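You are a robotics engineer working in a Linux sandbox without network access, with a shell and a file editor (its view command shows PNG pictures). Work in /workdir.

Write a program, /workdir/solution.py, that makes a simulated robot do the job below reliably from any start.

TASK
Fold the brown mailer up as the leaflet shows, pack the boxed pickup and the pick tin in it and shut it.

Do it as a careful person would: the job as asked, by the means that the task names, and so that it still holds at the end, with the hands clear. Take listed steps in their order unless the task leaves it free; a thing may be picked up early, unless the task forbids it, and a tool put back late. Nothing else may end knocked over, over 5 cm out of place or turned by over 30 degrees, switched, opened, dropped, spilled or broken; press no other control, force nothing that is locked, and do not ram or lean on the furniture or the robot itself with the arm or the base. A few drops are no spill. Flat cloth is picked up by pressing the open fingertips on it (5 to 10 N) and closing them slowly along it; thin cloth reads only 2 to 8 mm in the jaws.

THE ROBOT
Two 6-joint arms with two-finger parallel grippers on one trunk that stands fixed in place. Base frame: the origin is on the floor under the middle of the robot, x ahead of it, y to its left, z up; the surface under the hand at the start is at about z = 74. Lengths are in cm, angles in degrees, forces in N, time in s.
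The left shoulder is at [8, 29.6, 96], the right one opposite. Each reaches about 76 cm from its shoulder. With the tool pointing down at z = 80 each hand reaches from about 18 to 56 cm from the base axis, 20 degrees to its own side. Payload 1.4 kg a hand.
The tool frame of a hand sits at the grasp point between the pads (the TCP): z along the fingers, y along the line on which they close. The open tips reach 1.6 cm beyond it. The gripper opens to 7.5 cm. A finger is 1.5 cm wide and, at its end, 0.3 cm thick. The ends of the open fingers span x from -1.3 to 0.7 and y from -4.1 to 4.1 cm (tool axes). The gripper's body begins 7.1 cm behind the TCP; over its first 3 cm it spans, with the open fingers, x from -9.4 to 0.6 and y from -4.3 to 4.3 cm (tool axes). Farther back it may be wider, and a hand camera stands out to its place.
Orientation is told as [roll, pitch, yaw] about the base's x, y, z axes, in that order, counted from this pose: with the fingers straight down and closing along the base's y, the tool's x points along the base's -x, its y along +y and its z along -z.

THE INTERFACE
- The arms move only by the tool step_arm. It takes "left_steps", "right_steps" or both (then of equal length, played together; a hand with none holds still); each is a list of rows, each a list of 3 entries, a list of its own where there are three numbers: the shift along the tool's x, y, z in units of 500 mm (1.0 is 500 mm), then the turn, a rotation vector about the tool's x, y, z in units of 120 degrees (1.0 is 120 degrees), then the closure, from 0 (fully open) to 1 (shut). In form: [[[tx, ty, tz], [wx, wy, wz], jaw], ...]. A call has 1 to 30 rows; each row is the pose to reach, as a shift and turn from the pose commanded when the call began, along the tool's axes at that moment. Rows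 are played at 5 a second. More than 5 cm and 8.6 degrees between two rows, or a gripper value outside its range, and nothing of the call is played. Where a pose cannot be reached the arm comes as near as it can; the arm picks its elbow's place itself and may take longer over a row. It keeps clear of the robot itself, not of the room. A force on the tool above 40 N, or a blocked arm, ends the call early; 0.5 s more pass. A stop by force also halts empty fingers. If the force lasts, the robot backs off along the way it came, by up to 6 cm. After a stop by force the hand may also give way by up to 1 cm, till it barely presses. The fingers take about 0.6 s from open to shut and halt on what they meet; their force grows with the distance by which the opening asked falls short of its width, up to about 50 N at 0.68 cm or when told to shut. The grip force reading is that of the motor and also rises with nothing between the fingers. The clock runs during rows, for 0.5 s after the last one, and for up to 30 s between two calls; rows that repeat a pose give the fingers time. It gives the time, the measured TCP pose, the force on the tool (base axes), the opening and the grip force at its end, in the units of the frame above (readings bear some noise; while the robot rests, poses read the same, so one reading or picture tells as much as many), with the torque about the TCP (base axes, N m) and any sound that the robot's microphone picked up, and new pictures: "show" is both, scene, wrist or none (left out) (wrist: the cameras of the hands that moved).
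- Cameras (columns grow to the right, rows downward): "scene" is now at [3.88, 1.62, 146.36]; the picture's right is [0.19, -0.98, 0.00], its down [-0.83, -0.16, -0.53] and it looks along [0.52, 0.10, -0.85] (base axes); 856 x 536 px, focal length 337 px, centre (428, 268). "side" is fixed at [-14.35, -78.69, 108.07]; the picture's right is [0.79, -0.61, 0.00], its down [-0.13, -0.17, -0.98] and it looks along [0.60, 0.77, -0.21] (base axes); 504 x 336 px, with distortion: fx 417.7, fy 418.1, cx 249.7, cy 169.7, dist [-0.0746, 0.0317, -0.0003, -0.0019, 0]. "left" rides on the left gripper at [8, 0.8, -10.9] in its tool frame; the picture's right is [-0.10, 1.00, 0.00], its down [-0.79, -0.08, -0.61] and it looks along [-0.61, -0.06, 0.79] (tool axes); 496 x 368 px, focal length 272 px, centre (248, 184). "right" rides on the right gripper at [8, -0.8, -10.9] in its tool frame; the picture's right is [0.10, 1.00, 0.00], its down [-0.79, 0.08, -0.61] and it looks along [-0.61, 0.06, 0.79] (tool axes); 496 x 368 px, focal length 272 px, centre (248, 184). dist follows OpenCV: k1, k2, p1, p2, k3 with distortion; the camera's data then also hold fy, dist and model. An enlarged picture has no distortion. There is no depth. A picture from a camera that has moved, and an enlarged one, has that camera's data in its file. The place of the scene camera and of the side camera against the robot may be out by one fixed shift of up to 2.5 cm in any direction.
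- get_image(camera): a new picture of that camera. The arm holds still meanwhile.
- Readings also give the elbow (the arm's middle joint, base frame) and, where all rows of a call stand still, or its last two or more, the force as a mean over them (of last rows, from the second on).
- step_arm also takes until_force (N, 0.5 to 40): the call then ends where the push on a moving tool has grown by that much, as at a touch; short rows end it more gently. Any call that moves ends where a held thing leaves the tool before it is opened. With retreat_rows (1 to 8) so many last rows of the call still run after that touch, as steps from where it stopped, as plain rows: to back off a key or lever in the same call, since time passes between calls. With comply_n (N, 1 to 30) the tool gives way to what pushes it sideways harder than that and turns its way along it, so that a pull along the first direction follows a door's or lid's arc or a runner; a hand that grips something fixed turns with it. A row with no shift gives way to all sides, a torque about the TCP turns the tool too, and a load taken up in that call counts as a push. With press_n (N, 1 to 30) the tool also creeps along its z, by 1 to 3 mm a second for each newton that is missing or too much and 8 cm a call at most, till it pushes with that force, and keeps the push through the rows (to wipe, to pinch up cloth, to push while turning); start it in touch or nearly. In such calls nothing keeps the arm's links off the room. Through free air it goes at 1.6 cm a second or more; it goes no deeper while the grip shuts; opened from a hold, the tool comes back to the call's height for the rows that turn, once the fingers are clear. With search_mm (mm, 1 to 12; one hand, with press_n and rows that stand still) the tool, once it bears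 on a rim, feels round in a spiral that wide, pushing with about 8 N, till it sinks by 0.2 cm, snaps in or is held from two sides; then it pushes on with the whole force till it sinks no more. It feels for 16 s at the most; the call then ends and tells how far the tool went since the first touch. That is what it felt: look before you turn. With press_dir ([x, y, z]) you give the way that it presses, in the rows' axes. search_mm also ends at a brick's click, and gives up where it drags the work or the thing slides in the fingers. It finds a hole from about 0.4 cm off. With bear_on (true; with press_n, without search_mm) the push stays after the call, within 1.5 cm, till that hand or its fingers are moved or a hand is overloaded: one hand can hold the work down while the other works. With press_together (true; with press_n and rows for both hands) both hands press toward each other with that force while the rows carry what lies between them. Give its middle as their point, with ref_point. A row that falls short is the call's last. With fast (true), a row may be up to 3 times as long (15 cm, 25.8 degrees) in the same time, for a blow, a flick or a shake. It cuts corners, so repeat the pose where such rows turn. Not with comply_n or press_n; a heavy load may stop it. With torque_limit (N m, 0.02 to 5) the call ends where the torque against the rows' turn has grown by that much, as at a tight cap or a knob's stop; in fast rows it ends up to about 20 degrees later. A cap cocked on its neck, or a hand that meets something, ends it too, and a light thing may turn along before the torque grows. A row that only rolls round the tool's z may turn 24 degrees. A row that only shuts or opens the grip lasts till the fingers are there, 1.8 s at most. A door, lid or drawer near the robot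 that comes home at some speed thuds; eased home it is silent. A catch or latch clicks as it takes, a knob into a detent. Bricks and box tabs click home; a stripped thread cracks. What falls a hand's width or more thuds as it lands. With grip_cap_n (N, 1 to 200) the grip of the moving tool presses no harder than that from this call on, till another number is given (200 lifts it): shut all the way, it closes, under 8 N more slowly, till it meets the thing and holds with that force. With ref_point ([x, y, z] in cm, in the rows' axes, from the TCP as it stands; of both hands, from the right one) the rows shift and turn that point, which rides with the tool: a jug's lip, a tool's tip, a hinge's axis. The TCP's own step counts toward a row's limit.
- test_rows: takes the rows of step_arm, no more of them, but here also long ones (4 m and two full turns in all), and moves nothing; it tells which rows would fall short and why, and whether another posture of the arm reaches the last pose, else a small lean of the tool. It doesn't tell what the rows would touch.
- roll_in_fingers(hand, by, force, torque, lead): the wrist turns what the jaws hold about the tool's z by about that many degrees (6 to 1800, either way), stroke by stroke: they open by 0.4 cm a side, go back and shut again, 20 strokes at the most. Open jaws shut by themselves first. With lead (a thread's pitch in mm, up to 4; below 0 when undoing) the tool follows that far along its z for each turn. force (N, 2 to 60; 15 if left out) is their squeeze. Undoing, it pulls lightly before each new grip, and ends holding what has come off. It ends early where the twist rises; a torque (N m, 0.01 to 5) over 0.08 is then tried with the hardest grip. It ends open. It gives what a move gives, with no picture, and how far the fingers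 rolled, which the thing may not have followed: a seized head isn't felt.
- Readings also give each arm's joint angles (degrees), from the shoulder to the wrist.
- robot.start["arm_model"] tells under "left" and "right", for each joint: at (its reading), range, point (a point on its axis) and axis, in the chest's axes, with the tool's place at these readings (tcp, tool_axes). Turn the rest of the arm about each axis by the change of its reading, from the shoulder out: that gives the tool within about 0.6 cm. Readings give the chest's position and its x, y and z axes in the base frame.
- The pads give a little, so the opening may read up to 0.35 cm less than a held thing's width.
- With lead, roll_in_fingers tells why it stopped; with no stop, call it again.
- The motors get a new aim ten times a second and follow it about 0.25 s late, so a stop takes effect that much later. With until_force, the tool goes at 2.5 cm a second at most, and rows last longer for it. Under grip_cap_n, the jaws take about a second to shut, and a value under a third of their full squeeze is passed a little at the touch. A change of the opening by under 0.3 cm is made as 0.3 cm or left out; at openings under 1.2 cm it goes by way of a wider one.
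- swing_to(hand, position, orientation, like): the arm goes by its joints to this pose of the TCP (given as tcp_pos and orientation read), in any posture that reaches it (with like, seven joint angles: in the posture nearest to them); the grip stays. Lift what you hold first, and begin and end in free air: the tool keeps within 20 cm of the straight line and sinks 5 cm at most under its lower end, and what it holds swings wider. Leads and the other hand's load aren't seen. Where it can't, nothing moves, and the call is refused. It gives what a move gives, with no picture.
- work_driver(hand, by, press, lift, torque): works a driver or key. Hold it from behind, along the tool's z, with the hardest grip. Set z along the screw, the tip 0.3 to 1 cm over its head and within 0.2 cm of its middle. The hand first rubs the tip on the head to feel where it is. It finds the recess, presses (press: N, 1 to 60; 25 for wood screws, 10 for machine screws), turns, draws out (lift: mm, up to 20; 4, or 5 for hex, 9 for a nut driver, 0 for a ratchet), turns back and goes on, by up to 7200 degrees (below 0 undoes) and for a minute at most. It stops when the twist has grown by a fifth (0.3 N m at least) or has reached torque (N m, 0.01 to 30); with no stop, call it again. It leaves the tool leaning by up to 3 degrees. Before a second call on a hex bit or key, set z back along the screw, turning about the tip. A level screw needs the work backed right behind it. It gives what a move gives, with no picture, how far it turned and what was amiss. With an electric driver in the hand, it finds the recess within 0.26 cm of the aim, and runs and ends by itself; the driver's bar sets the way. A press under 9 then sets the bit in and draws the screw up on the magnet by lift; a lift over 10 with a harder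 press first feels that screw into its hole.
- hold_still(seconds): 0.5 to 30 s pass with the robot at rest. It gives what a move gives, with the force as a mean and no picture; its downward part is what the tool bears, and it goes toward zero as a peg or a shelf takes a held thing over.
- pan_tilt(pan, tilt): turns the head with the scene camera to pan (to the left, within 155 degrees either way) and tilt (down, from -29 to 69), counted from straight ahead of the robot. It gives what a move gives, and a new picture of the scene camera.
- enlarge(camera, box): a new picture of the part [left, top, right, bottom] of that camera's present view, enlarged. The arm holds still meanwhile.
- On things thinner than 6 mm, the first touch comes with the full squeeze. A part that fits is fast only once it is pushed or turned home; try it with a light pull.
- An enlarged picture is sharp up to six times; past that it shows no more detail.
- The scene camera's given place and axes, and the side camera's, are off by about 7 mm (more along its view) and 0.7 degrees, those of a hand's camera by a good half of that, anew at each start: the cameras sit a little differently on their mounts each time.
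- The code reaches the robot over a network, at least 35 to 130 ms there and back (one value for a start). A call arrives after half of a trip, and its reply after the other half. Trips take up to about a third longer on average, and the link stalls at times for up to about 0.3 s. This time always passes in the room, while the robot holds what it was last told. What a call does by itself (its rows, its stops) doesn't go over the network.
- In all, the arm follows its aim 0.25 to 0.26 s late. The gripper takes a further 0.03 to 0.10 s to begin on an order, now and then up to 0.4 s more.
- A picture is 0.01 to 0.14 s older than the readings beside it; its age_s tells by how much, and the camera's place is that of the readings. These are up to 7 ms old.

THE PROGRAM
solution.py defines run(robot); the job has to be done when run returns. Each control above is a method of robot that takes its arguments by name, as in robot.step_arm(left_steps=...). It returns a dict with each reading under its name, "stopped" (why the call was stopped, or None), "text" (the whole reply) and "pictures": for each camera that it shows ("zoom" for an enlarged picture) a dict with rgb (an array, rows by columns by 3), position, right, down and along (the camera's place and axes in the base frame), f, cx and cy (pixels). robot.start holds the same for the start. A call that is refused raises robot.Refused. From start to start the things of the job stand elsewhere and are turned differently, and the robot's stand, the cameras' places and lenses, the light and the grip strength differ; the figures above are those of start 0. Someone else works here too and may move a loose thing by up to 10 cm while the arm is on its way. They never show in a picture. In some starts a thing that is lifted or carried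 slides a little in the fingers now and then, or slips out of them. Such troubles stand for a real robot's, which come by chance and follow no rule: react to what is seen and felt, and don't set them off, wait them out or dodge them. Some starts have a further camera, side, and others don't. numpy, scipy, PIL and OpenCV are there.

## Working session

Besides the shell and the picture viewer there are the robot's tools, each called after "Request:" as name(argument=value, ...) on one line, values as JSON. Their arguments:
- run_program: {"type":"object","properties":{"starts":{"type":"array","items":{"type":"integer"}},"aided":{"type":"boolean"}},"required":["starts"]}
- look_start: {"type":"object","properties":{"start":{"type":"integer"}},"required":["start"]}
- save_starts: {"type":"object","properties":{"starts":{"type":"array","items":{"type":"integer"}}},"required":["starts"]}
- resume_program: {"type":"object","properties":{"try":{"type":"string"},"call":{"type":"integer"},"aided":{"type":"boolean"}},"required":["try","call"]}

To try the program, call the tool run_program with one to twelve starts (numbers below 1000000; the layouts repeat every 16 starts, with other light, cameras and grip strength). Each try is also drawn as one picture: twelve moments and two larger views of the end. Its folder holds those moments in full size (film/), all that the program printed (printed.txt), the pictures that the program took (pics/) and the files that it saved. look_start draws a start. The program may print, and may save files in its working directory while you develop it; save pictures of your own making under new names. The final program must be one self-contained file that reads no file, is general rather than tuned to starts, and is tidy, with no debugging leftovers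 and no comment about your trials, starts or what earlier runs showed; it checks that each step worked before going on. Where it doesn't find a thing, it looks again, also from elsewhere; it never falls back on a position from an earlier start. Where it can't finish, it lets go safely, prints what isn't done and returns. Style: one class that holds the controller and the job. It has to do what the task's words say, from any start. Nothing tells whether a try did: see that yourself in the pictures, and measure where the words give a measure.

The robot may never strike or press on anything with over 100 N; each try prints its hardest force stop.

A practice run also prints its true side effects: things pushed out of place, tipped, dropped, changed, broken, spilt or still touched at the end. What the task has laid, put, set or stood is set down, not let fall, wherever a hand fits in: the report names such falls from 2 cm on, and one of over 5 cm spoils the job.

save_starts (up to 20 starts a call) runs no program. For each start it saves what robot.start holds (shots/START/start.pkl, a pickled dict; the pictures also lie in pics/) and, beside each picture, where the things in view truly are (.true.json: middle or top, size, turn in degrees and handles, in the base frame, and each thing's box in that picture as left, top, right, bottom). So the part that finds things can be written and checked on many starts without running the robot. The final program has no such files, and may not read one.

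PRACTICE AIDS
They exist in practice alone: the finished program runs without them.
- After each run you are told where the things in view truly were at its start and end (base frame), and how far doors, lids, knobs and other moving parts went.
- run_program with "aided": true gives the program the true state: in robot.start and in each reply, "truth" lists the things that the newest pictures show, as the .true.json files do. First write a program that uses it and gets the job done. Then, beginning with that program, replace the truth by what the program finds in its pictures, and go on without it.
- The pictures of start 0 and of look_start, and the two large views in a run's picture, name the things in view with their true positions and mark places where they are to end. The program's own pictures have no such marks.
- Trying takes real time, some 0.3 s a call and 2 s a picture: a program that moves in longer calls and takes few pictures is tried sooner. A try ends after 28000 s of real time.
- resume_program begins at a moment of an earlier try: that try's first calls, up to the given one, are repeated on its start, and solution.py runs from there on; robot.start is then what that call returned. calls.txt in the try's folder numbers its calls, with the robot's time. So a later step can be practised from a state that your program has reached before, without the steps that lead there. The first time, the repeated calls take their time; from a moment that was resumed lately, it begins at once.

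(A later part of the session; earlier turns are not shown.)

```bash
cd /workdir; cat src/20_fit.py src/25_find.py src/27_look.py
```

```text
    # ------------------------------------------------------------------ seeing

    def view_of(self, picture, hand=None):
        """A picture with its camera as told; hand names the arm that carries the camera."""
        logs = np.log(cv2.GaussianBlur(picture['rgb'].astype(np.float32) + 6, (0, 0), 0.7))
        told = vec(*picture['position']), np.stack([picture[k] for k in ('right', 'down', 'along')], 1)
        view = {'rgb': picture['rgb'], 'logs': logs, 'f': picture['f'], 'centre': vec(picture['cx'], picture['cy']),
                'told': told, 'hand': hand, 'read': hand and self.read_pose(hand)}
        view['eye'], view['axes'] = self.camera_of(view, self.state)
        return view

    @staticmethod
    def camera_of(view, state):
        eye, axes = view['told']
        if view['hand'] is None:
            return eye + state[SCENE][:3], turn(state[SCENE][3:]) @ axes
        errors, (position, tool_axes) = state[ARM[view['hand']]], view['read']
        true_position, true_axes = true_pose(view['hand'], position, tool_axes, errors)
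        return (true_position + true_axes @ ((eye - position) @ tool_axes + errors[18:21]),
                true_axes @ turn(errors[21:24]) @ tool_axes.T @ axes)

    def wrist_view(self, hand):
        return self.view_of(self.call('get_image', camera=NAME[hand])['pictures'][NAME[hand]], hand)

    def scene_view(self, points=None):
        """The scene camera's picture, enlarged round points if there are any."""
        if points is None:
            self.scene = self.call('get_image', camera='scene')['pictures']['scene']
            return self.view_of(self.scene)
        pixels = project(self.view_of(self.scene), points)
        size = vec(*self.scene['rgb'].shape[1::-1])
        half = size / 2 * np.clip((np.ptp(pixels, axis=0) / size).max() * 1.15, 1 / 6, 1)
        middle = np.clip((pixels.min(0) + pixels.max(0)) / 2, half, size - half)
        box = [int(v) for v in np.r_[middle - half, middle + half]]
        return self.view_of(self.call('enlarge', camera='scene', box=box)['pictures']['zoom'])

    def corners(self):
        return np.vstack(self.outlines(self.state[BLANK]))

    @staticmethod
    def visible_edges(view, shape):
        """The edge points that a view should show: panel, point, pixel, outward normal in the picture,
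        and whether more card lies beyond them."""
        turns, shifts = shape[0][EDGE_OWNER], shape[1][EDGE_OWNER]
        points = np.einsum('nij,nj->ni', turns, EDGE_POINT) + shifts
        outward, faces = np.einsum('nij,nj->ni', turns, EDGE_NORMAL), turns[:, :, 2]
        distance = np.linalg.norm(points - view['eye'], axis=1)
        sight = unit(points - view['eye'])
        across = unit(np.cross(sight, np.cross(faces, outward)))
        across *= np.sign((across * outward).sum(1))[:, None]
        points = points + faces * np.sign((across * faces).sum(1))[:, None] * CARD / 2
        pixels = project(view, points)
        normals = unit(project(view, points + 0.01 * across) - pixels)
        along = unit(project(view, points + 0.01 * np.cross(faces, outward)) - pixels)
        normals = unit(normals - along * (normals * along).sum(1)[:, None])
        inside, _ = panel_hits(shape, view['eye'], points - 0.45 * across)
        beyond, reach = panel_hits(shape, view['eye'], points + 0.3 * across)
        behind = (reach - 1) * distance
        parallel = np.abs((shape[0][beyond, :, 2] * faces).sum(1)) > 0.9
        hidden = (beyond >= 0) & ((behind < -0.6) | (parallel & (behind < 1.0)))
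        size = view['rgb'].shape[1::-1]
        keep = ((inside == EDGE_OWNER) & ~hidden & ((pixels > 2) & (pixels < vec(*size) - 2)).all(1)
                & ((points - view['eye']) @ view['axes'][:, 2] > 3))
        return EDGE_OWNER[keep], points[keep], pixels[keep], normals[keep], beyond[keep] >= 0

    @staticmethod
    def edge_strength(view, pixels, normals, on_card, reach):
        """How much the picture looks like a card's edge at offsets along each normal."""
        offsets = np.arange(-reach - 4, reach + 4.1, 0.5)
        strip = sample(view['logs'], pixels[:, None] + offsets[None, :, None] * normals[:, None])
        blue, brown, light = strip[..., 2], strip[..., 0] - strip[..., 2], strip[..., 0]
        lit = (light[:, :-16] > 4.25) & (light[:, 16:] > 4.25)
        on_table = np.where(brown[:, :-16] - brown[:, 16:] > 0.22, blue[:, 10:-6] - blue[:, 6:-10], 0)
        shaded = np.where(np.minimum(brown[:, :-16], brown[:, 16:]) > 0.45, np.abs(light[:, 10:-6] - light[:, 6:-10]), 0)
        return offsets[8:-8], np.nan_to_num(np.where(on_card[:, None], shaded, on_table) * lit)

    def edge_equations(self, view, blank, reach):
        """For each edge point found: its miss in pixels, and the miss's derivatives by the camera's
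        shift and turn and by the blank's numbers. Also which points were to be seen and found."""
        shape = shape_of(blank)
        owners, points, pixels, normals, on_card = self.visible_edges(view, shape)
        if not len(owners):
            return np.zeros(0), np.zeros((0, 6 + len(blank))), on_card, on_card
        offsets, strength = self.edge_strength(view, pixels, normals, on_card, reach)
        best = (strength * np.exp(-0.5 * (offsets / reach) ** 2)).argmax(1)
        rows, peak = np.arange(len(best)), np.clip(best, 1, len(offsets) - 2)
        before, top, after = strength[rows, peak - 1], strength[rows, peak], strength[rows, peak + 1]
        found = (best == peak) & (top > np.where(on_card, 0.07, 0.1))
        miss = offsets[peak] + 0.25 * np.clip((before - after) / np.minimum(before - 2 * top + after, -1e-6), -2, 2)
        local = (points - view['eye']) @ view['axes']
        slope = np.c_[normals, -(normals * local[:, :2]).sum(1) / local[:, 2]] * view['f'] / local[:, 2:] @ view['axes'].T
        hinges = np.einsum('nij,nj->ni', shape[0], CREASE) + shape[1]
        axes = np.einsum('nij,nj->ni', shape[0], CREASE_AXIS)
        axes[0] = UP
        by_angle = (np.cross(points[:, None] - hinges, slope[:, None]) * axes).sum(2) * CARRIED_BY[owners]
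        by_camera = np.c_[-slope, -np.radians(np.cross(points - view['eye'], slope))]
        return miss[found], np.c_[by_camera, slope[:, :2], np.radians(by_angle)][found], on_card, found

    def fit(self, view, reaches=(12, 8, 5, 3, 3)):
        """Fit the blank's edges to a view and, if they match, update the whole estimate by it.
        Returns the share of the edges against the table that matched."""
        eye, axes = self.camera_of(view, self.state)
        blank = self.state[BLANK].copy()
        link = np.zeros((6 + len(blank), len(self.state)))
        link[6:, BLANK] = np.eye(len(blank))
        for i in range(len(self.state))[ARM.get(view['hand'], SCENE)]:
            nudged = self.camera_of(view, self.state + 0.01 * (np.arange(len(self.state)) == i))
            link[:6, i] = np.r_[nudged[0] - eye, turn_of(nudged[1] @ axes.T)] / 0.01
        play = np.r_[[0.12] * 3, [0.25] * 3] if view['hand'] else np.full(6, 0.02)
        prior = link @ self.doubt @ link.T + np.diag(np.r_[play, np.full(len(blank), 0.02)] ** 2)
        prior_weight, change = np.linalg.inv(prior), np.zeros(len(prior))
        for reach in reaches:
            view['eye'], view['axes'] = eye + change[:3], turn(change[3:6]) @ axes
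            miss, slopes, on_card, found = self.edge_equations(view, blank + change[6:], reach)
            noise = max(reach / 6, 0.6) * np.where(on_card[found], 2.5, 1)
            step = np.zeros_like(change)
            for _ in range(4):
                weights = 0.15 / (noise ** 2 + (miss - slopes @ step) ** 2)
                weight = prior_weight + slopes.T @ (weights[:, None] * slopes)
                step = np.linalg.solve(weight, slopes.T @ (weights * miss) - prior_weight @ change)
            change += step
        view['eye'], view['axes'] = eye + change[:3], turn(change[3:6]) @ axes
        matched = (~on_card[found] & (np.abs(miss - slopes @ step) < 1.5)).sum()
        share = matched / max((~on_card).sum(), 1)
        view['surprise'] = change @ prior_weight @ change
        if matched < 30 or share < 0.2 or view['surprise'] > 90:
            view['eye'], view['axes'] = eye, axes
            return 0.0
        gain = self.doubt @ link.T @ prior_weight
        self.state += gain @ change
        self.doubt -= gain @ (prior - np.linalg.inv(weight)) @ gain.T
        return share

    def loosen(self, entries, spreads):
        """Forget what was known of these entries of the estimate, beyond their values."""
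        self.doubt[entries, :] = self.doubt[:, entries] = 0
        self.doubt[entries, entries] = np.square(spreads)

    def fit_fingertips(self, view):
        """Learn a camera's mount from where its open fingertips lie in a view."""
        hand, entries = view['hand'], np.arange(len(self.state))[ARM[view['hand']]][18:]
        position, axes = view['read']
        eye, camera = (view['told'][0] - position) @ axes, axes.T @ view['told'][1]
        tips = vec([0.5, -self.width(hand) / 2 - 0.15, 1.63], [0.5, self.width(hand) / 2 + 0.15, 1.63])

        def expected(mount):
            return project(dict(view, eye=eye + mount[:3], axes=turn(mount[3:]) @ camera), tips).ravel()

        seen = []
        for u, v in expected(np.zeros(6)).reshape(2, 2).astype(int):
            patch = view['rgb'][v - 28:v + 28, u - 28:u + 28].max(2).astype(np.float32)
            patch = cv2.resize(patch, None, fx=4, fy=4, interpolation=cv2.INTER_CUBIC)
            dark, light = np.percentile(patch, [3, 70])
            labels = cv2.connectedComponents((patch < 0.6 * dark + 0.4 * light).astype(np.uint8))[1]
            rows, columns = np.where(labels == np.bincount(labels[-1][labels[-1] > 0], minlength=2).argmax())
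            if light < 100 or not len(rows) or rows.min() < 4 or np.ptp(columns[rows < rows.min() + 8]) > 32:
                return False
            seen += [(columns[rows < rows.min() + 8].mean() + 0.5) / 4 + u - 28, rows.min() / 4 + v - 28]
        miss = seen - expected(self.state[entries])
        link = np.zeros((4, len(self.state)))
        link[:, entries] = np.stack([expected(self.state[entries] + step) - expected(self.state[entries])
                                     for step in 0.01 * np.eye(6)], 1) / 0.01
        weight = np.linalg.inv(link @ self.doubt @ link.T + 0.7 ** 2 * np.eye(4))
        if miss @ weight @ miss > 25:
            return False
        gain = self.doubt @ link.T @ weight
        self.state += gain @ miss
        self.doubt -= gain @ link @ self.doubt
        return True

    # ------------------------------------------------------------------ finding

    @staticmethod
    def colours(view):
        """Masks of a view by colour, which is counted from the table's: table, card and each hand's item."""
        near = sample(view['logs'], project(view, MAP[50:130:2, 50:250:2])).reshape(-1, 3)
        near = near[np.isfinite(near[:, 2])] if np.isfinite(near[:, 2]).sum() > 20 else view['logs'].reshape(-1, 3)
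        low, high = np.percentile(near[:, 2], [70, 90])
        red, green, blue = np.moveaxis(view['logs'] - np.median(near[(near[:, 2] >= low) & (near[:, 2] <= high)], 0), 2, 0)
        return {'table': (np.abs(red - blue) < 0.16) & (green > -0.6),
                'card': (red - blue > np.interp(green, (-2.4, -1.4, -0.7), (1.2, 0.55, 0.22))) & (red - green < 0.3 + 0.3 * (red - blue)),
                'black': (green < -1.6) & (red - green < 0.05),
                RIGHT: red - green > 0.35 + 0.35 * np.maximum(red - blue, 0.4), LEFT: (red - green < -0.2) & (green < -0.4)}

    @staticmethod
    def on_map(view, mask):
        return np.nan_to_num(sample(mask.astype(np.float32), project(view, MAP)))

    @staticmethod
    def outlines(blank):
        return [outline @ axes.T + shift for outline, axes, shift in zip(OUTLINE, *shape_of(blank))]

    def silhouette(self, view, blank):
        """The cells of the map that the mailer hides from a camera."""
        return filled([cells_of(unproject(view, project(view, points), 0)) for points in self.outlines(blank)])

    def find_mailer(self, view, twists, reach):
        """The place, within reach of the present one, where the mailer's silhouette suits a view
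        best, and how well (1 at the most)."""
        colours = self.colours(view)
        seen = self.on_map(view, colours['card']) - self.on_map(view, colours['table'])
        margin, best = int(reach / CELL), (-np.inf, None)
        seen = np.pad(seen, margin)
        for twist in twists:
            blank = self.state[BLANK].copy()
            blank[2] += twist
            away = distance_to(self.silhouette(view, blank))
            inside, around = (away < 0) & (away > -4), (away > 0) & (away < 3)
            scores = cv2.matchTemplate(seen, (inside / inside.sum() - around / around.sum()).astype(np.float32) / 2, cv2.TM_CCORR)
            shift = (vec(*np.unravel_index(scores.argmax(), scores.shape)) - margin) * CELL
            if scores.max() > best[0]:
                best = scores.max(), vec(*blank[:2] + shift, wrap(blank[2]))
        return best[1], best[0]

    def map_table(self, view):
        """Learn how far each cell lies inside the table's edge and from whatever stands on the table."""
        colours = self.colours(view)
        arms = np.zeros(view['rgb'].shape[:2], np.uint8)
        for hand in NAME:
            position, axes = self.read_pose(hand)
            elbow = vec(*self.reading[NAME[hand] + '_elbow'])
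            for point in (*np.linspace(shoulder(hand), elbow, 8), *np.linspace(elbow, position - axes @ WRIST_TO_TCP, 8)):
                depth = max((point - view['eye']) @ view['axes'][:, 2], 10)
                cv2.circle(arms, project(view, point).astype(int).tolist(), int(8 * view['f'] / depth), 1, -1)
        bare = distance_to(self.on_map(view, colours['table'] & (arms == 0)) > 0.5) < -0.6
        table = filled([np.vstack([part for part in patches(bare) if len(part) * CELL ** 2 > 150])])
        self.support = 0.6 - distance_to(table)
        drawn = ((self.on_map(view, colours['card']) > 0.5) & (self.support > 3)
                 & (distance_to(self.silhouette(view, self.state[BLANK])) > 3))
        drawings = [part for part in patches(drawn) if len(part) * CELL ** 2 > 15]
        self.clearing = distance_to(filled(drawings)) - 3.5

    @staticmethod
    def item_corners(item, place):
        """The points that bound an item's coloured part when it lies at place = (x, y, yaw, height)."""
        if item.length:
            points = [(x * item.length / 2, y * item.width / 2, z) for x in (1, -1) for y in (1, -1) for z in (0, item.height)]
        else:
            points = [(0.46 * item.width * cos(a), 0.46 * item.width * sin(a), item.height) for a in range(0, 360, 15)]
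        return points @ turn([0, 0, place[2]]).T + (place[0], place[1], TABLE + place[3])

    def find_item(self, hand, view, height=0.0):
        """Where a hand's item lies in a view, as (x, y, yaw); None if it isn't seen whole."""
        item, colours = ITEM[hand], self.colours(view)
        mask = cv2.morphologyEx((colours[hand] | colours['black'] & (hand == LEFT)).astype(np.uint8), cv2.MORPH_CLOSE, np.ones((5, 5)))
        directions = np.stack([cos(np.arange(0, 360, 10)), sin(np.arange(0, 360, 10))])
        for pixels in [part for part in patches(mask) if colours[hand][tuple(part.astype(int).T[::-1])].mean() > 0.3][:3]:
            middle = unproject(view, pixels.mean(0), height + 0.7 * item.height)
            scale = np.linalg.norm(middle - view['eye']) / view['f']

            def misses(place):
                expected = project(view, self.item_corners(item, (*place, height)))
                beyond = ((expected @ directions).max(0) - (pixels @ directions).max(0) - 0.5) * scale
                return beyond - np.clip(np.median(beyond), -0.1, 2 * scale)

            best = min((least_squares(misses, (*middle[:2], yaw), x_scale=(1, 1, 10), loss='soft_l1', f_scale=0.1)
                        for yaw in (0, 60, 120)), key=lambda result: result.cost)
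            self.dbg = best.fun
            if np.abs(best.fun).mean() < 0.4:
                return best.x
        return None

    def expect(self, angles, spread=8):
        """Take these creases to have come to these angles, more or less."""
        entries = [BLANK.start + 2 + INDEX[panel] for panel in angles]
        self.state[entries] = list(angles.values())
        self.loosen(entries, [spread] * len(entries))
        self.unsure |= set(angles)

    def mailer_view(self):
        corners = self.corners()
        return self.scene_view(np.vstack([corners - (4, 4, 0), corners + (4, 4, 0)]))

    def glance(self):
        """Check in mid step that the mailer lies where it lay, and note how it has crept."""
        view = self.mailer_view()
        before, score = self.find_mailer(view, [0], 2)
        found, best = self.find_mailer(view, range(-30, 31, 5), 12)
        if best > score + 0.06:
            raise Upset('the mailer has moved')
        self.loosen(PLACE, (0.5, 0.5, 1.5))
        self.fit(view)

    def follow_mailer(self):
        """Find the mailer's place anew; returns the view that showed it."""
        view = self.mailer_view()
        self.state[PLACE], _ = self.find_mailer(view, range(-30, 31, 3), 14)
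        self.loosen(PLACE, (0.7, 0.7, 2))
        self.fit(view)
        return view

    def raised(self, hand, panel, angle):
        """How far a flap that a hand has just pried stays up."""
        self.expect({panel: angle})
        self.find_angles([self.wrist_view(hand), self.mailer_view()], [panel])
        return self.angle(panel)

    def study(self, view):
        """Add to a view what likeness() needs: at half size, the area that each pixel counts for the
        card (or against it, where the table shows); and the picture's slopes."""
        colours = self.colours(view)
        pixels = np.stack(np.mgrid[1:view['rgb'].shape[0]:2, 1:view['rgb'].shape[1]:2][::-1], -1)
        cells = cells_of(unproject(view, pixels, 0))
        plain = np.nan_to_num(np.minimum(sample(self.support, cells), sample(self.clearing, cells))) > 0
        area = (2 * np.linalg.norm(self.frame()[0] - view['eye']) / view['f']) ** 2
        view['card'] = area * (1.0 * (colours['card'][1::2, 1::2] & plain) - colours['table'][1::2, 1::2])
        slopes = [cv2.Sobel(view['logs'][..., c], cv2.CV_32F, 1 - along, along) / 8 for c in (0, 2) for along in (0, 1)]
        known = cv2.blur((colours['card'] | colours['table']).astype(np.float32), (9, 9)) > 0.6
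        view['slopes'] = np.where(known[..., None], np.stack(slopes, -1), np.nan).astype(np.float32)
        return view

    def likeness(self, views, blank):
        """How well a shape of the mailer explains the views, by its silhouette and its edges."""
        total, shape, outlines = 0.0, shape_of(blank), self.outlines(blank)
        offsets = np.arange(-3, 3.1)
        for view in views:
            total += K[0] * view['card'][filled([project(view, points) / 2 for points in outlines], view['card'].shape)].sum()
            _, _, pixels, normals, _ = self.visible_edges(view, shape)
            if len(pixels):
                slopes = sample(view['slopes'], pixels[:, None] + offsets[:, None] * normals[:, None]).reshape(len(pixels), -1, 2, 2)
                across = np.linalg.norm((slopes * normals[:, None, None]).sum(3), axis=2)
                total += K[1] * np.nansum((np.minimum(across / K[2], 1) * (1 - (offsets / 5) ** 2)).max(1) - K[3])
        return total

    def find_angles(self, views, panels):
        """Try angles for these panels, and places for the whole; keep the likeliest and fit them closely."""
        views = [self.study(view) for view in views]
        blank, expected = self.state[BLANK].copy(), self.state[BLANK].copy()
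        loose = sorted(2 + INDEX[panel] for panel in panels)

        def improve(entries, options):
            trials = np.tile(blank, (len(options) + 1, 1))
            trials[1:, entries] = options
            blank[:] = max(trials, key=lambda trial: self.likeness(views, trial) - K[4] * np.sqrt(np.abs(trial - expected)[3:] + 4).sum())

        for side in NAME:
            entries = [2 + INDEX[part, side] for part in ('outer', 'top', 'inner')]
            if entries[0] in loose:
                improve(entries, [(outer, fold / 3, fold * 2 / 3) for outer in range(0, 91, 15) for fold in range(0, 160, 20)])
        for i in loose:
            improve([i], np.arange(-6, 115, 6)[:, None])
        for step in (3, 1.5):
            for i in (0, 1, 2, *loose):
                improve([i], blank[i] + vec(-2, -1, 1, 2)[:, None] * step * (0.1, 0.1, 0.3, 1)[min(i, 3)])
        self.state[BLANK] = blank
        self.loosen(BLANK.start + np.array(loose, int), [3] * len(loose))
        self.shares = [self.fit(view) for view in views]

    def look(self):
        """Park the hands and measure the mailer's place and all its creases."""
        self.park()
        view = self.mailer_view()
        self.state[PLACE], _ = self.find_mailer(view, range(-30, 31, 3), 14)
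        self.loosen(PLACE, (0.7, 0.7, 2))
        if self.angle('back') > 5:
            self.unsure |= {'front', 'back', 'lid'}
        self.find_angles([view, *(self.wrist_view(hand) for hand in NAME)], self.unsure)
        self.unsure = set()
```

```bash
cd /workdir; cat src/30_setup.py src/50_pack.py src/60_close.py src/70_job.py src/90_run.py
```

```text
    # ------------------------------------------------------------------ getting ready

    def move_away(self, goals):
        """Raise the hands, then take them to these waypoints."""
        paths = {}
        for hand, goal in goals.items():
            position, axes = true_pose(hand, *self.read_pose(hand), self.state[ARM[hand]])
            tip = position + axes @ TIP
            paths[hand] = [Way(vec(tip[0], tip[1], max(tip[2], TABLE + 13)), axes, self.gap[hand], 4.5), goal]
        try:
            self.move(paths, grip_cap_n=200)
        except Upset:
            self.move({hand: [goal] for hand, goal in goals.items()})

    def stand_back(self):
        """Take the hands out of the scene camera's view of the table."""
        self.move_away({hand: Way(vec(32, -46 * hand, TABLE + 28), SQUARE @ grip(hand, 70, 30, 0), OPEN, 4.5) for hand in NAME})

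    def park(self, *hands):
        """Take the hands to the mailer's sides, where their cameras see it."""
        origin = self.frame()[0]
        self.move_away({hand: Way(vec(np.clip(origin[0] - 3, 30, 40), origin[1] - 27 * hand, TABLE + 15),
                                  SQUARE @ grip(hand, 168, 10, 0), OPEN, 4.5) for hand in hands or NAME})

    def survey(self):
        """Find the flat blank, the table's edges and what stands on the table."""
        self.stand_back()
        for pan in (0, 30, -30):
            self.scene = self.call('pan_tilt', pan=pan, tilt=62)['pictures']['scene']
            view = self.view_of(self.scene)
            self.state[BLANK][:3] = 38, 0, 0
            self.state[BLANK][:3], score = self.find_mailer(view, range(0, 360, 5), 36)
            self.loosen(PLACE, (5, 5, 10))
            if score > 0.35 and self.fit(self.scene_view(self.corners()), WIDE):
                self.map_table(self.view_of(self.scene))
                return
        raise Unfinished('the mailer was not found')

    def calibrate(self):
        """Look at the flat blank from many poses, to learn how the hands are off."""
        middle = vec(*np.clip(self.state[BLANK][:2], (34, -7), (40, 7)), TABLE)
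        for (ahead, aside, height), *orientation in SIGHTS:
            self.move({hand: [Way(middle + (ahead, -aside * hand, height), SQUARE @ grip(hand, *orientation), OPEN, 4.5)]
                       for hand in NAME})
            for hand in NAME:
                view = self.wrist_view(hand)
                self.fit_fingertips(view)
                self.fit(view, WIDE)

    def plan(self):
        """Choose the leading hand and two places for the mailer: a near one to raise the back wall,
        and a farther one for the rest. The table has to bear the fingertips, and the hands need room."""
        def lack(field, need, place, points):
            spots = vec(*place[:2], 0) + np.pad(points, ((0, 0), (0, 1))) @ SQUARE.T
            return max(0, need - np.nan_to_num(sample(field, cells_of(spots)[None]), nan=-9).min())

        def cost(option):
            hand, near, far = option
            lacks = (lack(self.support, 1.6, near, [(5 * hand, -8), (18.5 * hand, 0), (-22.5 * hand, 0)]),
                     lack(self.support, 2, far, [(25, 0), (-25, 0), (9, -6), (-9, -6)]),
                     lack(self.clearing, 1.5, near, [(x, 29.7) for x in (-7, 0, 7)] + [(14, 21), (-14, 21)]),
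                     lack(self.clearing, 0, near, [(x * hand, 28) for x in range(10, 36, 5)]),
                     lack(self.clearing, 0, far, [(x, min(abs(x) + 2, 20)) for x in range(-35, 36, 5)]))
            return 10 * sum(lacks) + abs(near[0] - 32.5) + 0.5 * far[0] + 0.3 * abs(near[1]) + 0.5 * (hand == LEFT)

        return min(((hand, vec(x, y, -90), vec(far, y, -90)) for hand in NAME for x in np.arange(28.5, 39, 0.5)
                    for y in range(-12, 13, 2) for far in (38, 40) if far >= x), key=cost)

    def bring_to(self, goal):
        """Slide the mailer until it lies at goal = (x, y, yaw), if it isn't about there."""
        def arrived():
            miss = goal - self.state[BLANK][:3]
            return abs(miss[0]) < 1.2 and abs(miss[1]) < 2 and abs(wrap(miss[2])) < 4

        self.achieve('the mailer is not in reach', arrived, self.slide_blank, goal, tries=10)

    def stroke(self, goal):
        """Where one stroke toward goal leaves the blank, and the fingertips' tracks and axes for it.
        The farther apart they press, the better the blank turns; but the table has to bear them."""
        origin, frame = self.frame()
        yaw = self.state[BLANK][2]
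        wanted = wrap(goal[2] - yaw)
        sense = 1 if wanted > 0 else -1
        askew = (sense * (yaw + 90) + 62) % 90 - 62
        twist = sense * min(abs(wanted), 52 - askew)
        middles = origin + frame @ MIDDLE, vec(*goal[:2], TABLE) + turn([0, 0, goal[2]]) @ MIDDLE
        across = np.round(frame.T @ turn([0, 0, sense * askew]) @ (0, 1, 0))
        shares = np.linspace(0, 1, int(max(np.linalg.norm(middles[1] - middles[0]), abs(twist) / 4) / 2) + 3)
        for spread in (15, 13, 11, 8):
            tracks = {hand: [self.on_card(hand, middles[0] + (middles[1] - middles[0]) * share - turn([0, 0, yaw + twist * share])
                                          @ (hand * spread * across + abs(across[0]) * MIDDLE)) for share in shares] for hand in NAME}
            if all(room(hand, [way.point], way.axes) > 8 and sample(self.support, cells_of([[way.point]])) > 1
                   for hand, track in tracks.items() for way in track):
                break
        return np.r_[(middles[1] - turn([0, 0, yaw + twist]) @ MIDDLE)[:2], wrap(yaw + twist)], tracks

    @staticmethod
    def on_card(hand, spot):
        """A waypoint with the shut fingers pressed on flat card, leaning clear of the other hand."""
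        axes = SQUARE @ grip(hand, 180, 36, np.interp(spot[0], (32, 54), (0, -25)))
        return Way(spot + UP * (CARD + clearance(axes, 0) - 0.25), axes, 0, 2, -7 * UP)

    def slide_blank(self, goal):
        """One stroke toward goal = (x, y, yaw), with a fingertip of each hand pressed on the card."""
        stop, tracks = self.stroke(goal)
        self.move({hand: [track[0]._replace(point=track[0].point + UP * height, speed=speed, force=-force * UP)
                          for height, speed, force in ((10, 4.5, 0), (1.5, 3, 0), (0, 0.7, 0), (0, 0.7, 7))] for hand, track in tracks.items()})
        self.glance()
        paths = {hand: [after._replace(force=after.force + 4 * unit(after.point - before.point)) for before, after in zip(track, track[1:])]
                 for hand, track in tracks.items()}
        self.state[PLACE] = stop
        for _ in range(4):
            self.move(paths)
            self.follow_mailer()
            miss = np.r_[(stop - self.state[PLACE])[:2], wrap(stop[2] - self.state[PLACE][2])]
            self.dbg2.append(miss.round(1))
            if (np.abs(miss) < (0.6, 0.6, 1.5)).all() or abs(miss[2]) > 15 or abs(wrap(stop[2] - goal[2])) > 1:
                break
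            for hand, (*_, end) in paths.items():
                more = vec(*miss[:2], 0) + np.cross(UP * np.radians(miss[2]), end.point - self.frame()[0])
                paths[hand] = [end._replace(point=end.point + np.clip(more, -2, 2), speed=1)]
        self.move({hand: self.lift_off(hand, 10) for hand in NAME})

    # ------------------------------------------------------------------ packing

    def locate(self, hand):
        """Where a hand's item lies: by the scene camera, or else by the cameras of the hands."""
        self.stand_back()
        place = self.find_item(hand, self.scene_view())
        for spot in ((30, 40), (45, 35), (30, 15), (42, 5)):
            if place is None:
                self.go(hand, Way(vec(spot[0], -spot[1] * hand, TABLE + 26), SQUARE @ grip(hand, 90, 20, 0), OPEN, 4.5))
                place = self.find_item(hand, self.wrist_view(hand))
        if place is None:
            raise Unfinished(f'the {ITEM[hand].name} was not found')
        return place

    def on_item(self, hand, place):
        """The waypoint at which the open fingers stand round an item."""
        item = ITEM[hand]
        middle = vec(*place[:2], TABLE + item.grip_height)
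        radial = atan2(*(middle - shoulder(hand))[1::-1])
        headings = place[2] + vec(0, 180) if item.length else radial + vec(0, 40, -40, 80, -80)
        options = [tool(fin, back) for back in (33, 20, 45) for fin in sorted(headings, key=lambda fin: abs(wrap(fin - radial)))]
        axes = easiest(hand, [middle, middle + 8 * UP], options)
        return Way(middle + item.nearer * unit(axes[:, 0] * (1, 1, 0)), axes, OPEN, 1.5)

    def pick_up(self, hand, place):
        """Take an item, with a look from just above it; returns the waypoint of the grip."""
        for _ in range(4):
            way = self.on_item(hand, place)
            self.go(hand, way._replace(point=way.point + UP - 8 * way.axes[:, 2], speed=4.5))
            place, before = self.find_item(hand, self.wrist_view(hand)), place
            if place is None:
                raise Upset('the item is gone')
            if np.linalg.norm(place[:2] - before[:2]) < 2.5:
                break
        way = self.on_item(hand, place)
        self.go(hand, way._replace(point=way.point + UP - 4 * way.axes[:, 2], speed=3), way)
        self.go(hand, *[way._replace(gap=0)] * 3, grip_cap_n=15)
        if abs(self.width(hand) - ITEM[hand].width + 0.1) > 0.5:
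            raise Upset('the grip missed')
        self.carrying = True
        return way._replace(gap=0)

    def set_down(self, hand, way):
        self.go(hand, way._replace(point=way.point + 1.7 * UP, speed=1.5), way._replace(speed=0.5))
        self.carrying = False
        way = way._replace(gap=self.width(hand) + 0.8)
        self.go(hand, way, way, way, way._replace(point=way.point + 3.5 * UP, speed=1.5))

    def clear_table(self, near, far):
        """Set the items aside where the blank or the hands would meet them."""
        for hand in NAME:
            work = [vec(*place[:2], 0) + SQUARE @ (x, y, 0) for place in (near, far) for x in (-33, 33) for y in (-20, 32)]
            away = distance_to(filled([cells_of(np.vstack([work, self.corners()]))]))

            def clear():
                return sample(away, cells_of(self.locate(hand)[:2])[None, None]) > ITEM[hand].length / 2 + 3

            reach = np.linalg.norm((MAP - shoulder(hand))[..., :2], axis=2)
            costs = np.linalg.norm(MAP[..., :2] - (42, near[1] - 40 * hand), axis=2) + 10 * sum(np.maximum(lack, 0) for lack in (
                ITEM[hand].length / 2 + 5 - away, 6 - self.support, 9 - self.clearing, reach - 50, 32 - MAP[..., 0]))
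            self.achieve(f'the {ITEM[hand].name} is in the way', clear, self.set_aside, hand, MAP.reshape(-1, 3)[costs.argmin()])

    def set_aside(self, hand, spot):
        held = self.pick_up(hand, self.locate(hand))
        aside = held._replace(point=vec(*spot[:2], held.point[2]), axes=tool(-20 * hand, atan2(-held.axes[2, 0], -held.axes[2, 2])))
        self.go(hand, held._replace(point=held.point + 1.7 * UP), aside._replace(point=aside.point + 1.7 * UP, speed=3))
        self.set_down(hand, aside)

    def packed(self, hand):
        origin, frame = self.frame()
        view = self.mailer_view()
        pixels = patches(self.colours(view)[hand])[:1]
        if not pixels:
            return False
        x, y, _ = (unproject(view, pixels[0].mean(0), ITEM[hand].height) - origin) @ frame
        return abs(x) < 7 and abs(y) < 4

    def pack(self, hand):
        """Carry an item low to the mailer's side, lift it in there, clear of the lid, and set it down."""
        item = ITEM[hand]
        held = self.pick_up(hand, self.locate(hand))
        axes, (x, y), height = grip(hand, 90, atan2(-held.axes[2, 0], -held.axes[2, 2]), 0), item.berth, item.grip_height + CARD
        self.go(hand, held._replace(point=held.point + 1.7 * UP), self.at((20 * hand, -2, height + 1.5), axes),
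                self.at((20 * hand, -2, height + 8.7), axes))
        self.glance()
        self.go(hand, self.at((x, -2, height + 8.7), axes), self.at((x, y, height + 8.2), axes))
        self.set_down(hand, self.at((x, y, height), axes))
        self.go(hand, self.at((x, y - 2, 12), axes, self.gap[hand], 2))

    # ------------------------------------------------------------------ shutting

    def on_lid(self, point, axes, gap=0.0, speed=3.0, force=(0, 0, 0), lid=None):
        """A waypoint that rides with the lid, told as if the lid stood upright."""
        tipped = turn([self.angle('back') - 90 + (self.angle('lid') if lid is None else lid), 0, 0])
        return self.at(HINGE + tipped @ (point - HINGE), tipped @ axes, gap, speed, tipped @ force)

    def by_lid_side(self, hand, aside, gap, speed=2.0, force=(0, 0, 0)):
        """A waypoint with the fingers on both faces of the upright lid and its flat wing."""
        return self.on_lid(vec(hand * aside, 5.64, 10.3), grip(hand, 180, 65, 0), gap, speed, force, 0)

    def behind_tuck(self, hand, angle, radius=5.2, push=0.0, speed=1.0):
        along, onward = vec(0, -sin(angle), cos(angle)), vec(0, -cos(angle), -sin(angle))
        axes = grip(hand, 180, 52, np.interp(angle, (70, 170), (-3, -32)))
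        return self.on_lid(vec(-2.5 * hand, 5.64, 18.04) + radius * along - 0.5 * onward, axes, 0, speed, push * onward, 0)

    def behind_wing(self, hand, angle, radius=4.6, push=0.0, speed=1.0):
        along, onward = vec(hand * cos(angle), -sin(angle), 0), vec(-hand * sin(angle), -cos(angle), 0)
        axes = grip(hand, 90, np.interp(angle, (20, 75, 150), (11, 28, 50)), 62)
        return self.on_lid(vec(8.2 * hand, 5.64, 12.1) + radius * along - 0.6 * onward, axes, 0, speed, push * onward, 0)

    def by_front_wall(self, hand, height, gap, speed=2.0, ahead=0.0, force=0.0):
        return self.at((3.5 * hand, -5.64 + ahead, height), grip(hand, 180, 30, 0), gap, speed, -force * UP)

    def over_corner(self, hand, lid, along, gap, lean, force=1.5, speed=1.0):
        """A waypoint with the far fingertip on the lid, along from its hinge, and the near one before the tuck."""
        outward = vec(0, cos(lid), sin(lid))
        far = HINGE + (hand, 0, 0) + along * vec(0, -sin(lid), cos(lid)) + 0.3 * outward
        return self.at(far - gap / 2 * vec(0, cos(lean), -sin(lean)), grip(hand, 180, 35, lean), gap, speed, -force * UP)

    def squeezing(self, hand, lid, lean, tuck=118, radius=3.5):
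        """over_corner() with the near fingertip folding the tuck, so that the two pushes balance."""
        slope = 90 - lid - lean
        return self.over_corner(hand, lid, 11 - radius * sin(tuck - slope) / sin(slope), radius * sin(tuck) / sin(slope) + 0.4, lean, 5)

    def fold_tuck(self, hand):
        """Fold the tuck flap, but not so far that it loses its spring: that is what keeps the lid shut."""
        self.go(-hand, self.by_lid_side(-hand, 18, 4, 4.5), self.by_lid_side(-hand, 7.1, 4))
        self.go(-hand, *[self.by_lid_side(-hand, 7.1, 0)] * 2, grip_cap_n=40)
        behind = self.behind_tuck(hand, -18, speed=2)
        self.go(hand, behind._replace(point=behind.point + (-3, -11 * hand, 3), speed=4.5),
                behind._replace(point=behind.point + 3 * UP), behind)
        for angle in range(10, 131, 15):
            push = np.interp(angle, (10, 50, 100), (4, 5, 4))
            self.move({hand: [self.behind_tuck(hand, angle, push=push)],
                       -hand: [self.by_lid_side(-hand, 7.1, 0, force=vec(0, 0.7 * push * cos(angle), 0))]})
        self.wait(8)
        back = [self.behind_tuck(hand, angle) for angle in (110, 90, 70, 55)]
        self.move({hand: back + [back[-1]._replace(point=back[-1].point + (0, -10 * hand, 3), speed=3)],
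                   -hand: [self.by_lid_side(-hand, 7.1, 0)]})
        self.go(-hand, *[self.by_lid_side(-hand, 7.1, 3)] * 3, self.by_lid_side(-hand, 18, 3))
        self.expect({'tuck': 76})

    def fold_wing(self, hand):
        self.go(-hand, self.by_front_wall(-hand, 12, 3, 4.5, -3), self.by_front_wall(-hand, 8.3, 3), self.by_front_wall(-hand, 4.8, 3))
        self.go(-hand, *[self.by_front_wall(-hand, 4.8, 0)] * 2, grip_cap_n=25)
        self.go(-hand, self.by_front_wall(-hand, 4.8, 0, force=6))
        outside = self.behind_wing(hand, -22, 8, speed=3)
        self.go(hand, outside._replace(point=outside.point + (0, -3 * hand, 3), speed=4.5), outside, self.behind_wing(hand, -22),
                *[self.behind_wing(hand, angle, push=1 + angle / 60) for angle in range(5, 171, 15)])
        self.wait(10)
        back = [self.behind_wing(hand, angle) for angle in (150, 130, 110, 90, 70)]
        self.go(hand, *back, back[-1]._replace(point=back[-1].point + (0, -8 * hand, 3), speed=3))
        self.go(-hand, *[self.by_front_wall(-hand, 4.8, 3)] * 3, self.by_front_wall(-hand, 8.3, 3), self.by_front_wall(-hand, 12, 3, 3, -3))
        self.expect({('wing', hand): 95})

    def shut_lid(self, hand):
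        """Lower the lid with the tuck flap squeezed in, so that it enters behind the front wall; then press it home."""
        above = self.over_corner(hand, -4, 14.5, 5.4, 0, 0, 3)
        self.go(hand, above._replace(point=above.point + (-2, -14 * hand, 0), speed=4.5), above, grip_cap_n=20)
        self.go(hand, self.over_corner(hand, -4, 12, 5.4, 0, 2), self.over_corner(hand, -4, 11, 5.4, 0, 3),
                self.over_corner(hand, -3, 10, 5, 0, 4),
                *[self.squeezing(hand, lid, np.interp(lid, (0, 35, 62), (0, 3, -22)), 118, 4.1)
                  for lid in (2, 8, 16, 24, 35, 42, 48, 54, 58, 62)],
                *[self.over_corner(hand, lid, 6.2, gap, lean, force) for lid, gap, lean, force in
                  ((64, 5.5, -4, 4), (66, OPEN, 0, 4), (78, OPEN, 0, 4), (88, OPEN, 0, 5), (90, OPEN, 0, 10))])
        self.wait(10)
        self.go(hand, self.over_corner(hand, 80, 6.2, OPEN, 0, 0))
        self.go(hand, *self.lift_off(hand, 20))
        self.expect({'lid': 90, 'tuck': 90})

    # ------------------------------------------------------------------ the job

    def withdraw(self):
        """Let go of whatever the hands hold and draw them back along their fingers."""
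        self.carrying = False
        for hand in NAME:
            position, axes = true_pose(hand, *self.read_pose(hand), self.state[ARM[hand]])
            here = Way(position + axes @ TIP, axes, min(OPEN, self.width(hand) + 1.5) if self.width(hand) > 0.15 else 0, 1.5)
            try:
                self.go(hand, here, here, here._replace(point=here.point - 7 * axes[:, 2] + UP))
            except Upset:
                pass

    def achieve(self, trouble, done, step, *arguments, tries=4):
        """Do a step, and look, until it is done."""
        for _ in range(tries):
            if done():
                return
            try:
                step(*arguments)
            except Upset:
                self.withdraw()
                self.unsure = set(PANELS) - {'floor'} if self.angle('back') > 5 else self.unsure
            self.look()
        if not done():
            raise Unfinished(trouble)

    def prepare(self):
        self.survey()
        self.calibrate()
        self.lead, self.near, self.far = self.plan()
        self.clear_table(self.near, self.far)
        self.bring_to(self.near)
        self.calibrate()
        self.clear_table(self.near, self.far)
        self.look()

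    def nearer_hand(self):
        return LEFT if self.frame()[0][1] > 2 else RIGHT

    def stages(self):
        """What may be left undone, the test of it, and the step for it with its hand."""
        lead = self.lead
        yield 'the back wall is not up', lambda: self.angle('back') > 65, self.raise_back, lead
        yield 'the mailer is not in reach', lambda: self.state[BLANK][0] > self.far[0] - 1.5, self.slide_blank, self.far
        yield 'the front wall is not up', lambda: self.angle('front') > 65, self.raise_front, lead
        for hand in (lead, -lead):
            yield (f'the {NAME[hand]} ears are not in',
                   lambda: min(self.angle(('front ear', hand)), self.angle(('back ear', hand))) > EAR_IN, self.fold_ears, hand)
        for hand in (lead, -lead):
            yield f'the {NAME[hand]} side is not locked', lambda: self.side_locked(hand), self.fold_side, hand
        for hand in NAME:
            yield f'the {ITEM[hand].name} is not packed', lambda: self.packed(hand), self.pack, hand
        yield 'the tuck flap is not folded', lambda: self.angle('tuck') > 60, self.fold_tuck, self.nearer_hand()
        for hand in NAME:
            yield f'the {NAME[hand]} wing is not folded', lambda: self.angle(('wing', hand)) > 86, self.fold_wing, hand
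        yield 'the lid is not shut', lambda: self.angle('lid') > 84, self.shut_lid, self.nearer_hand()


def run(robot):
    job = MailerJob(robot)
    try:
        job.prepare()
        for stage in job.stages():
            job.achieve(*stage)
    except (Unfinished, Upset) as trouble:
        job.withdraw()
        print('Not done:', trouble)
```

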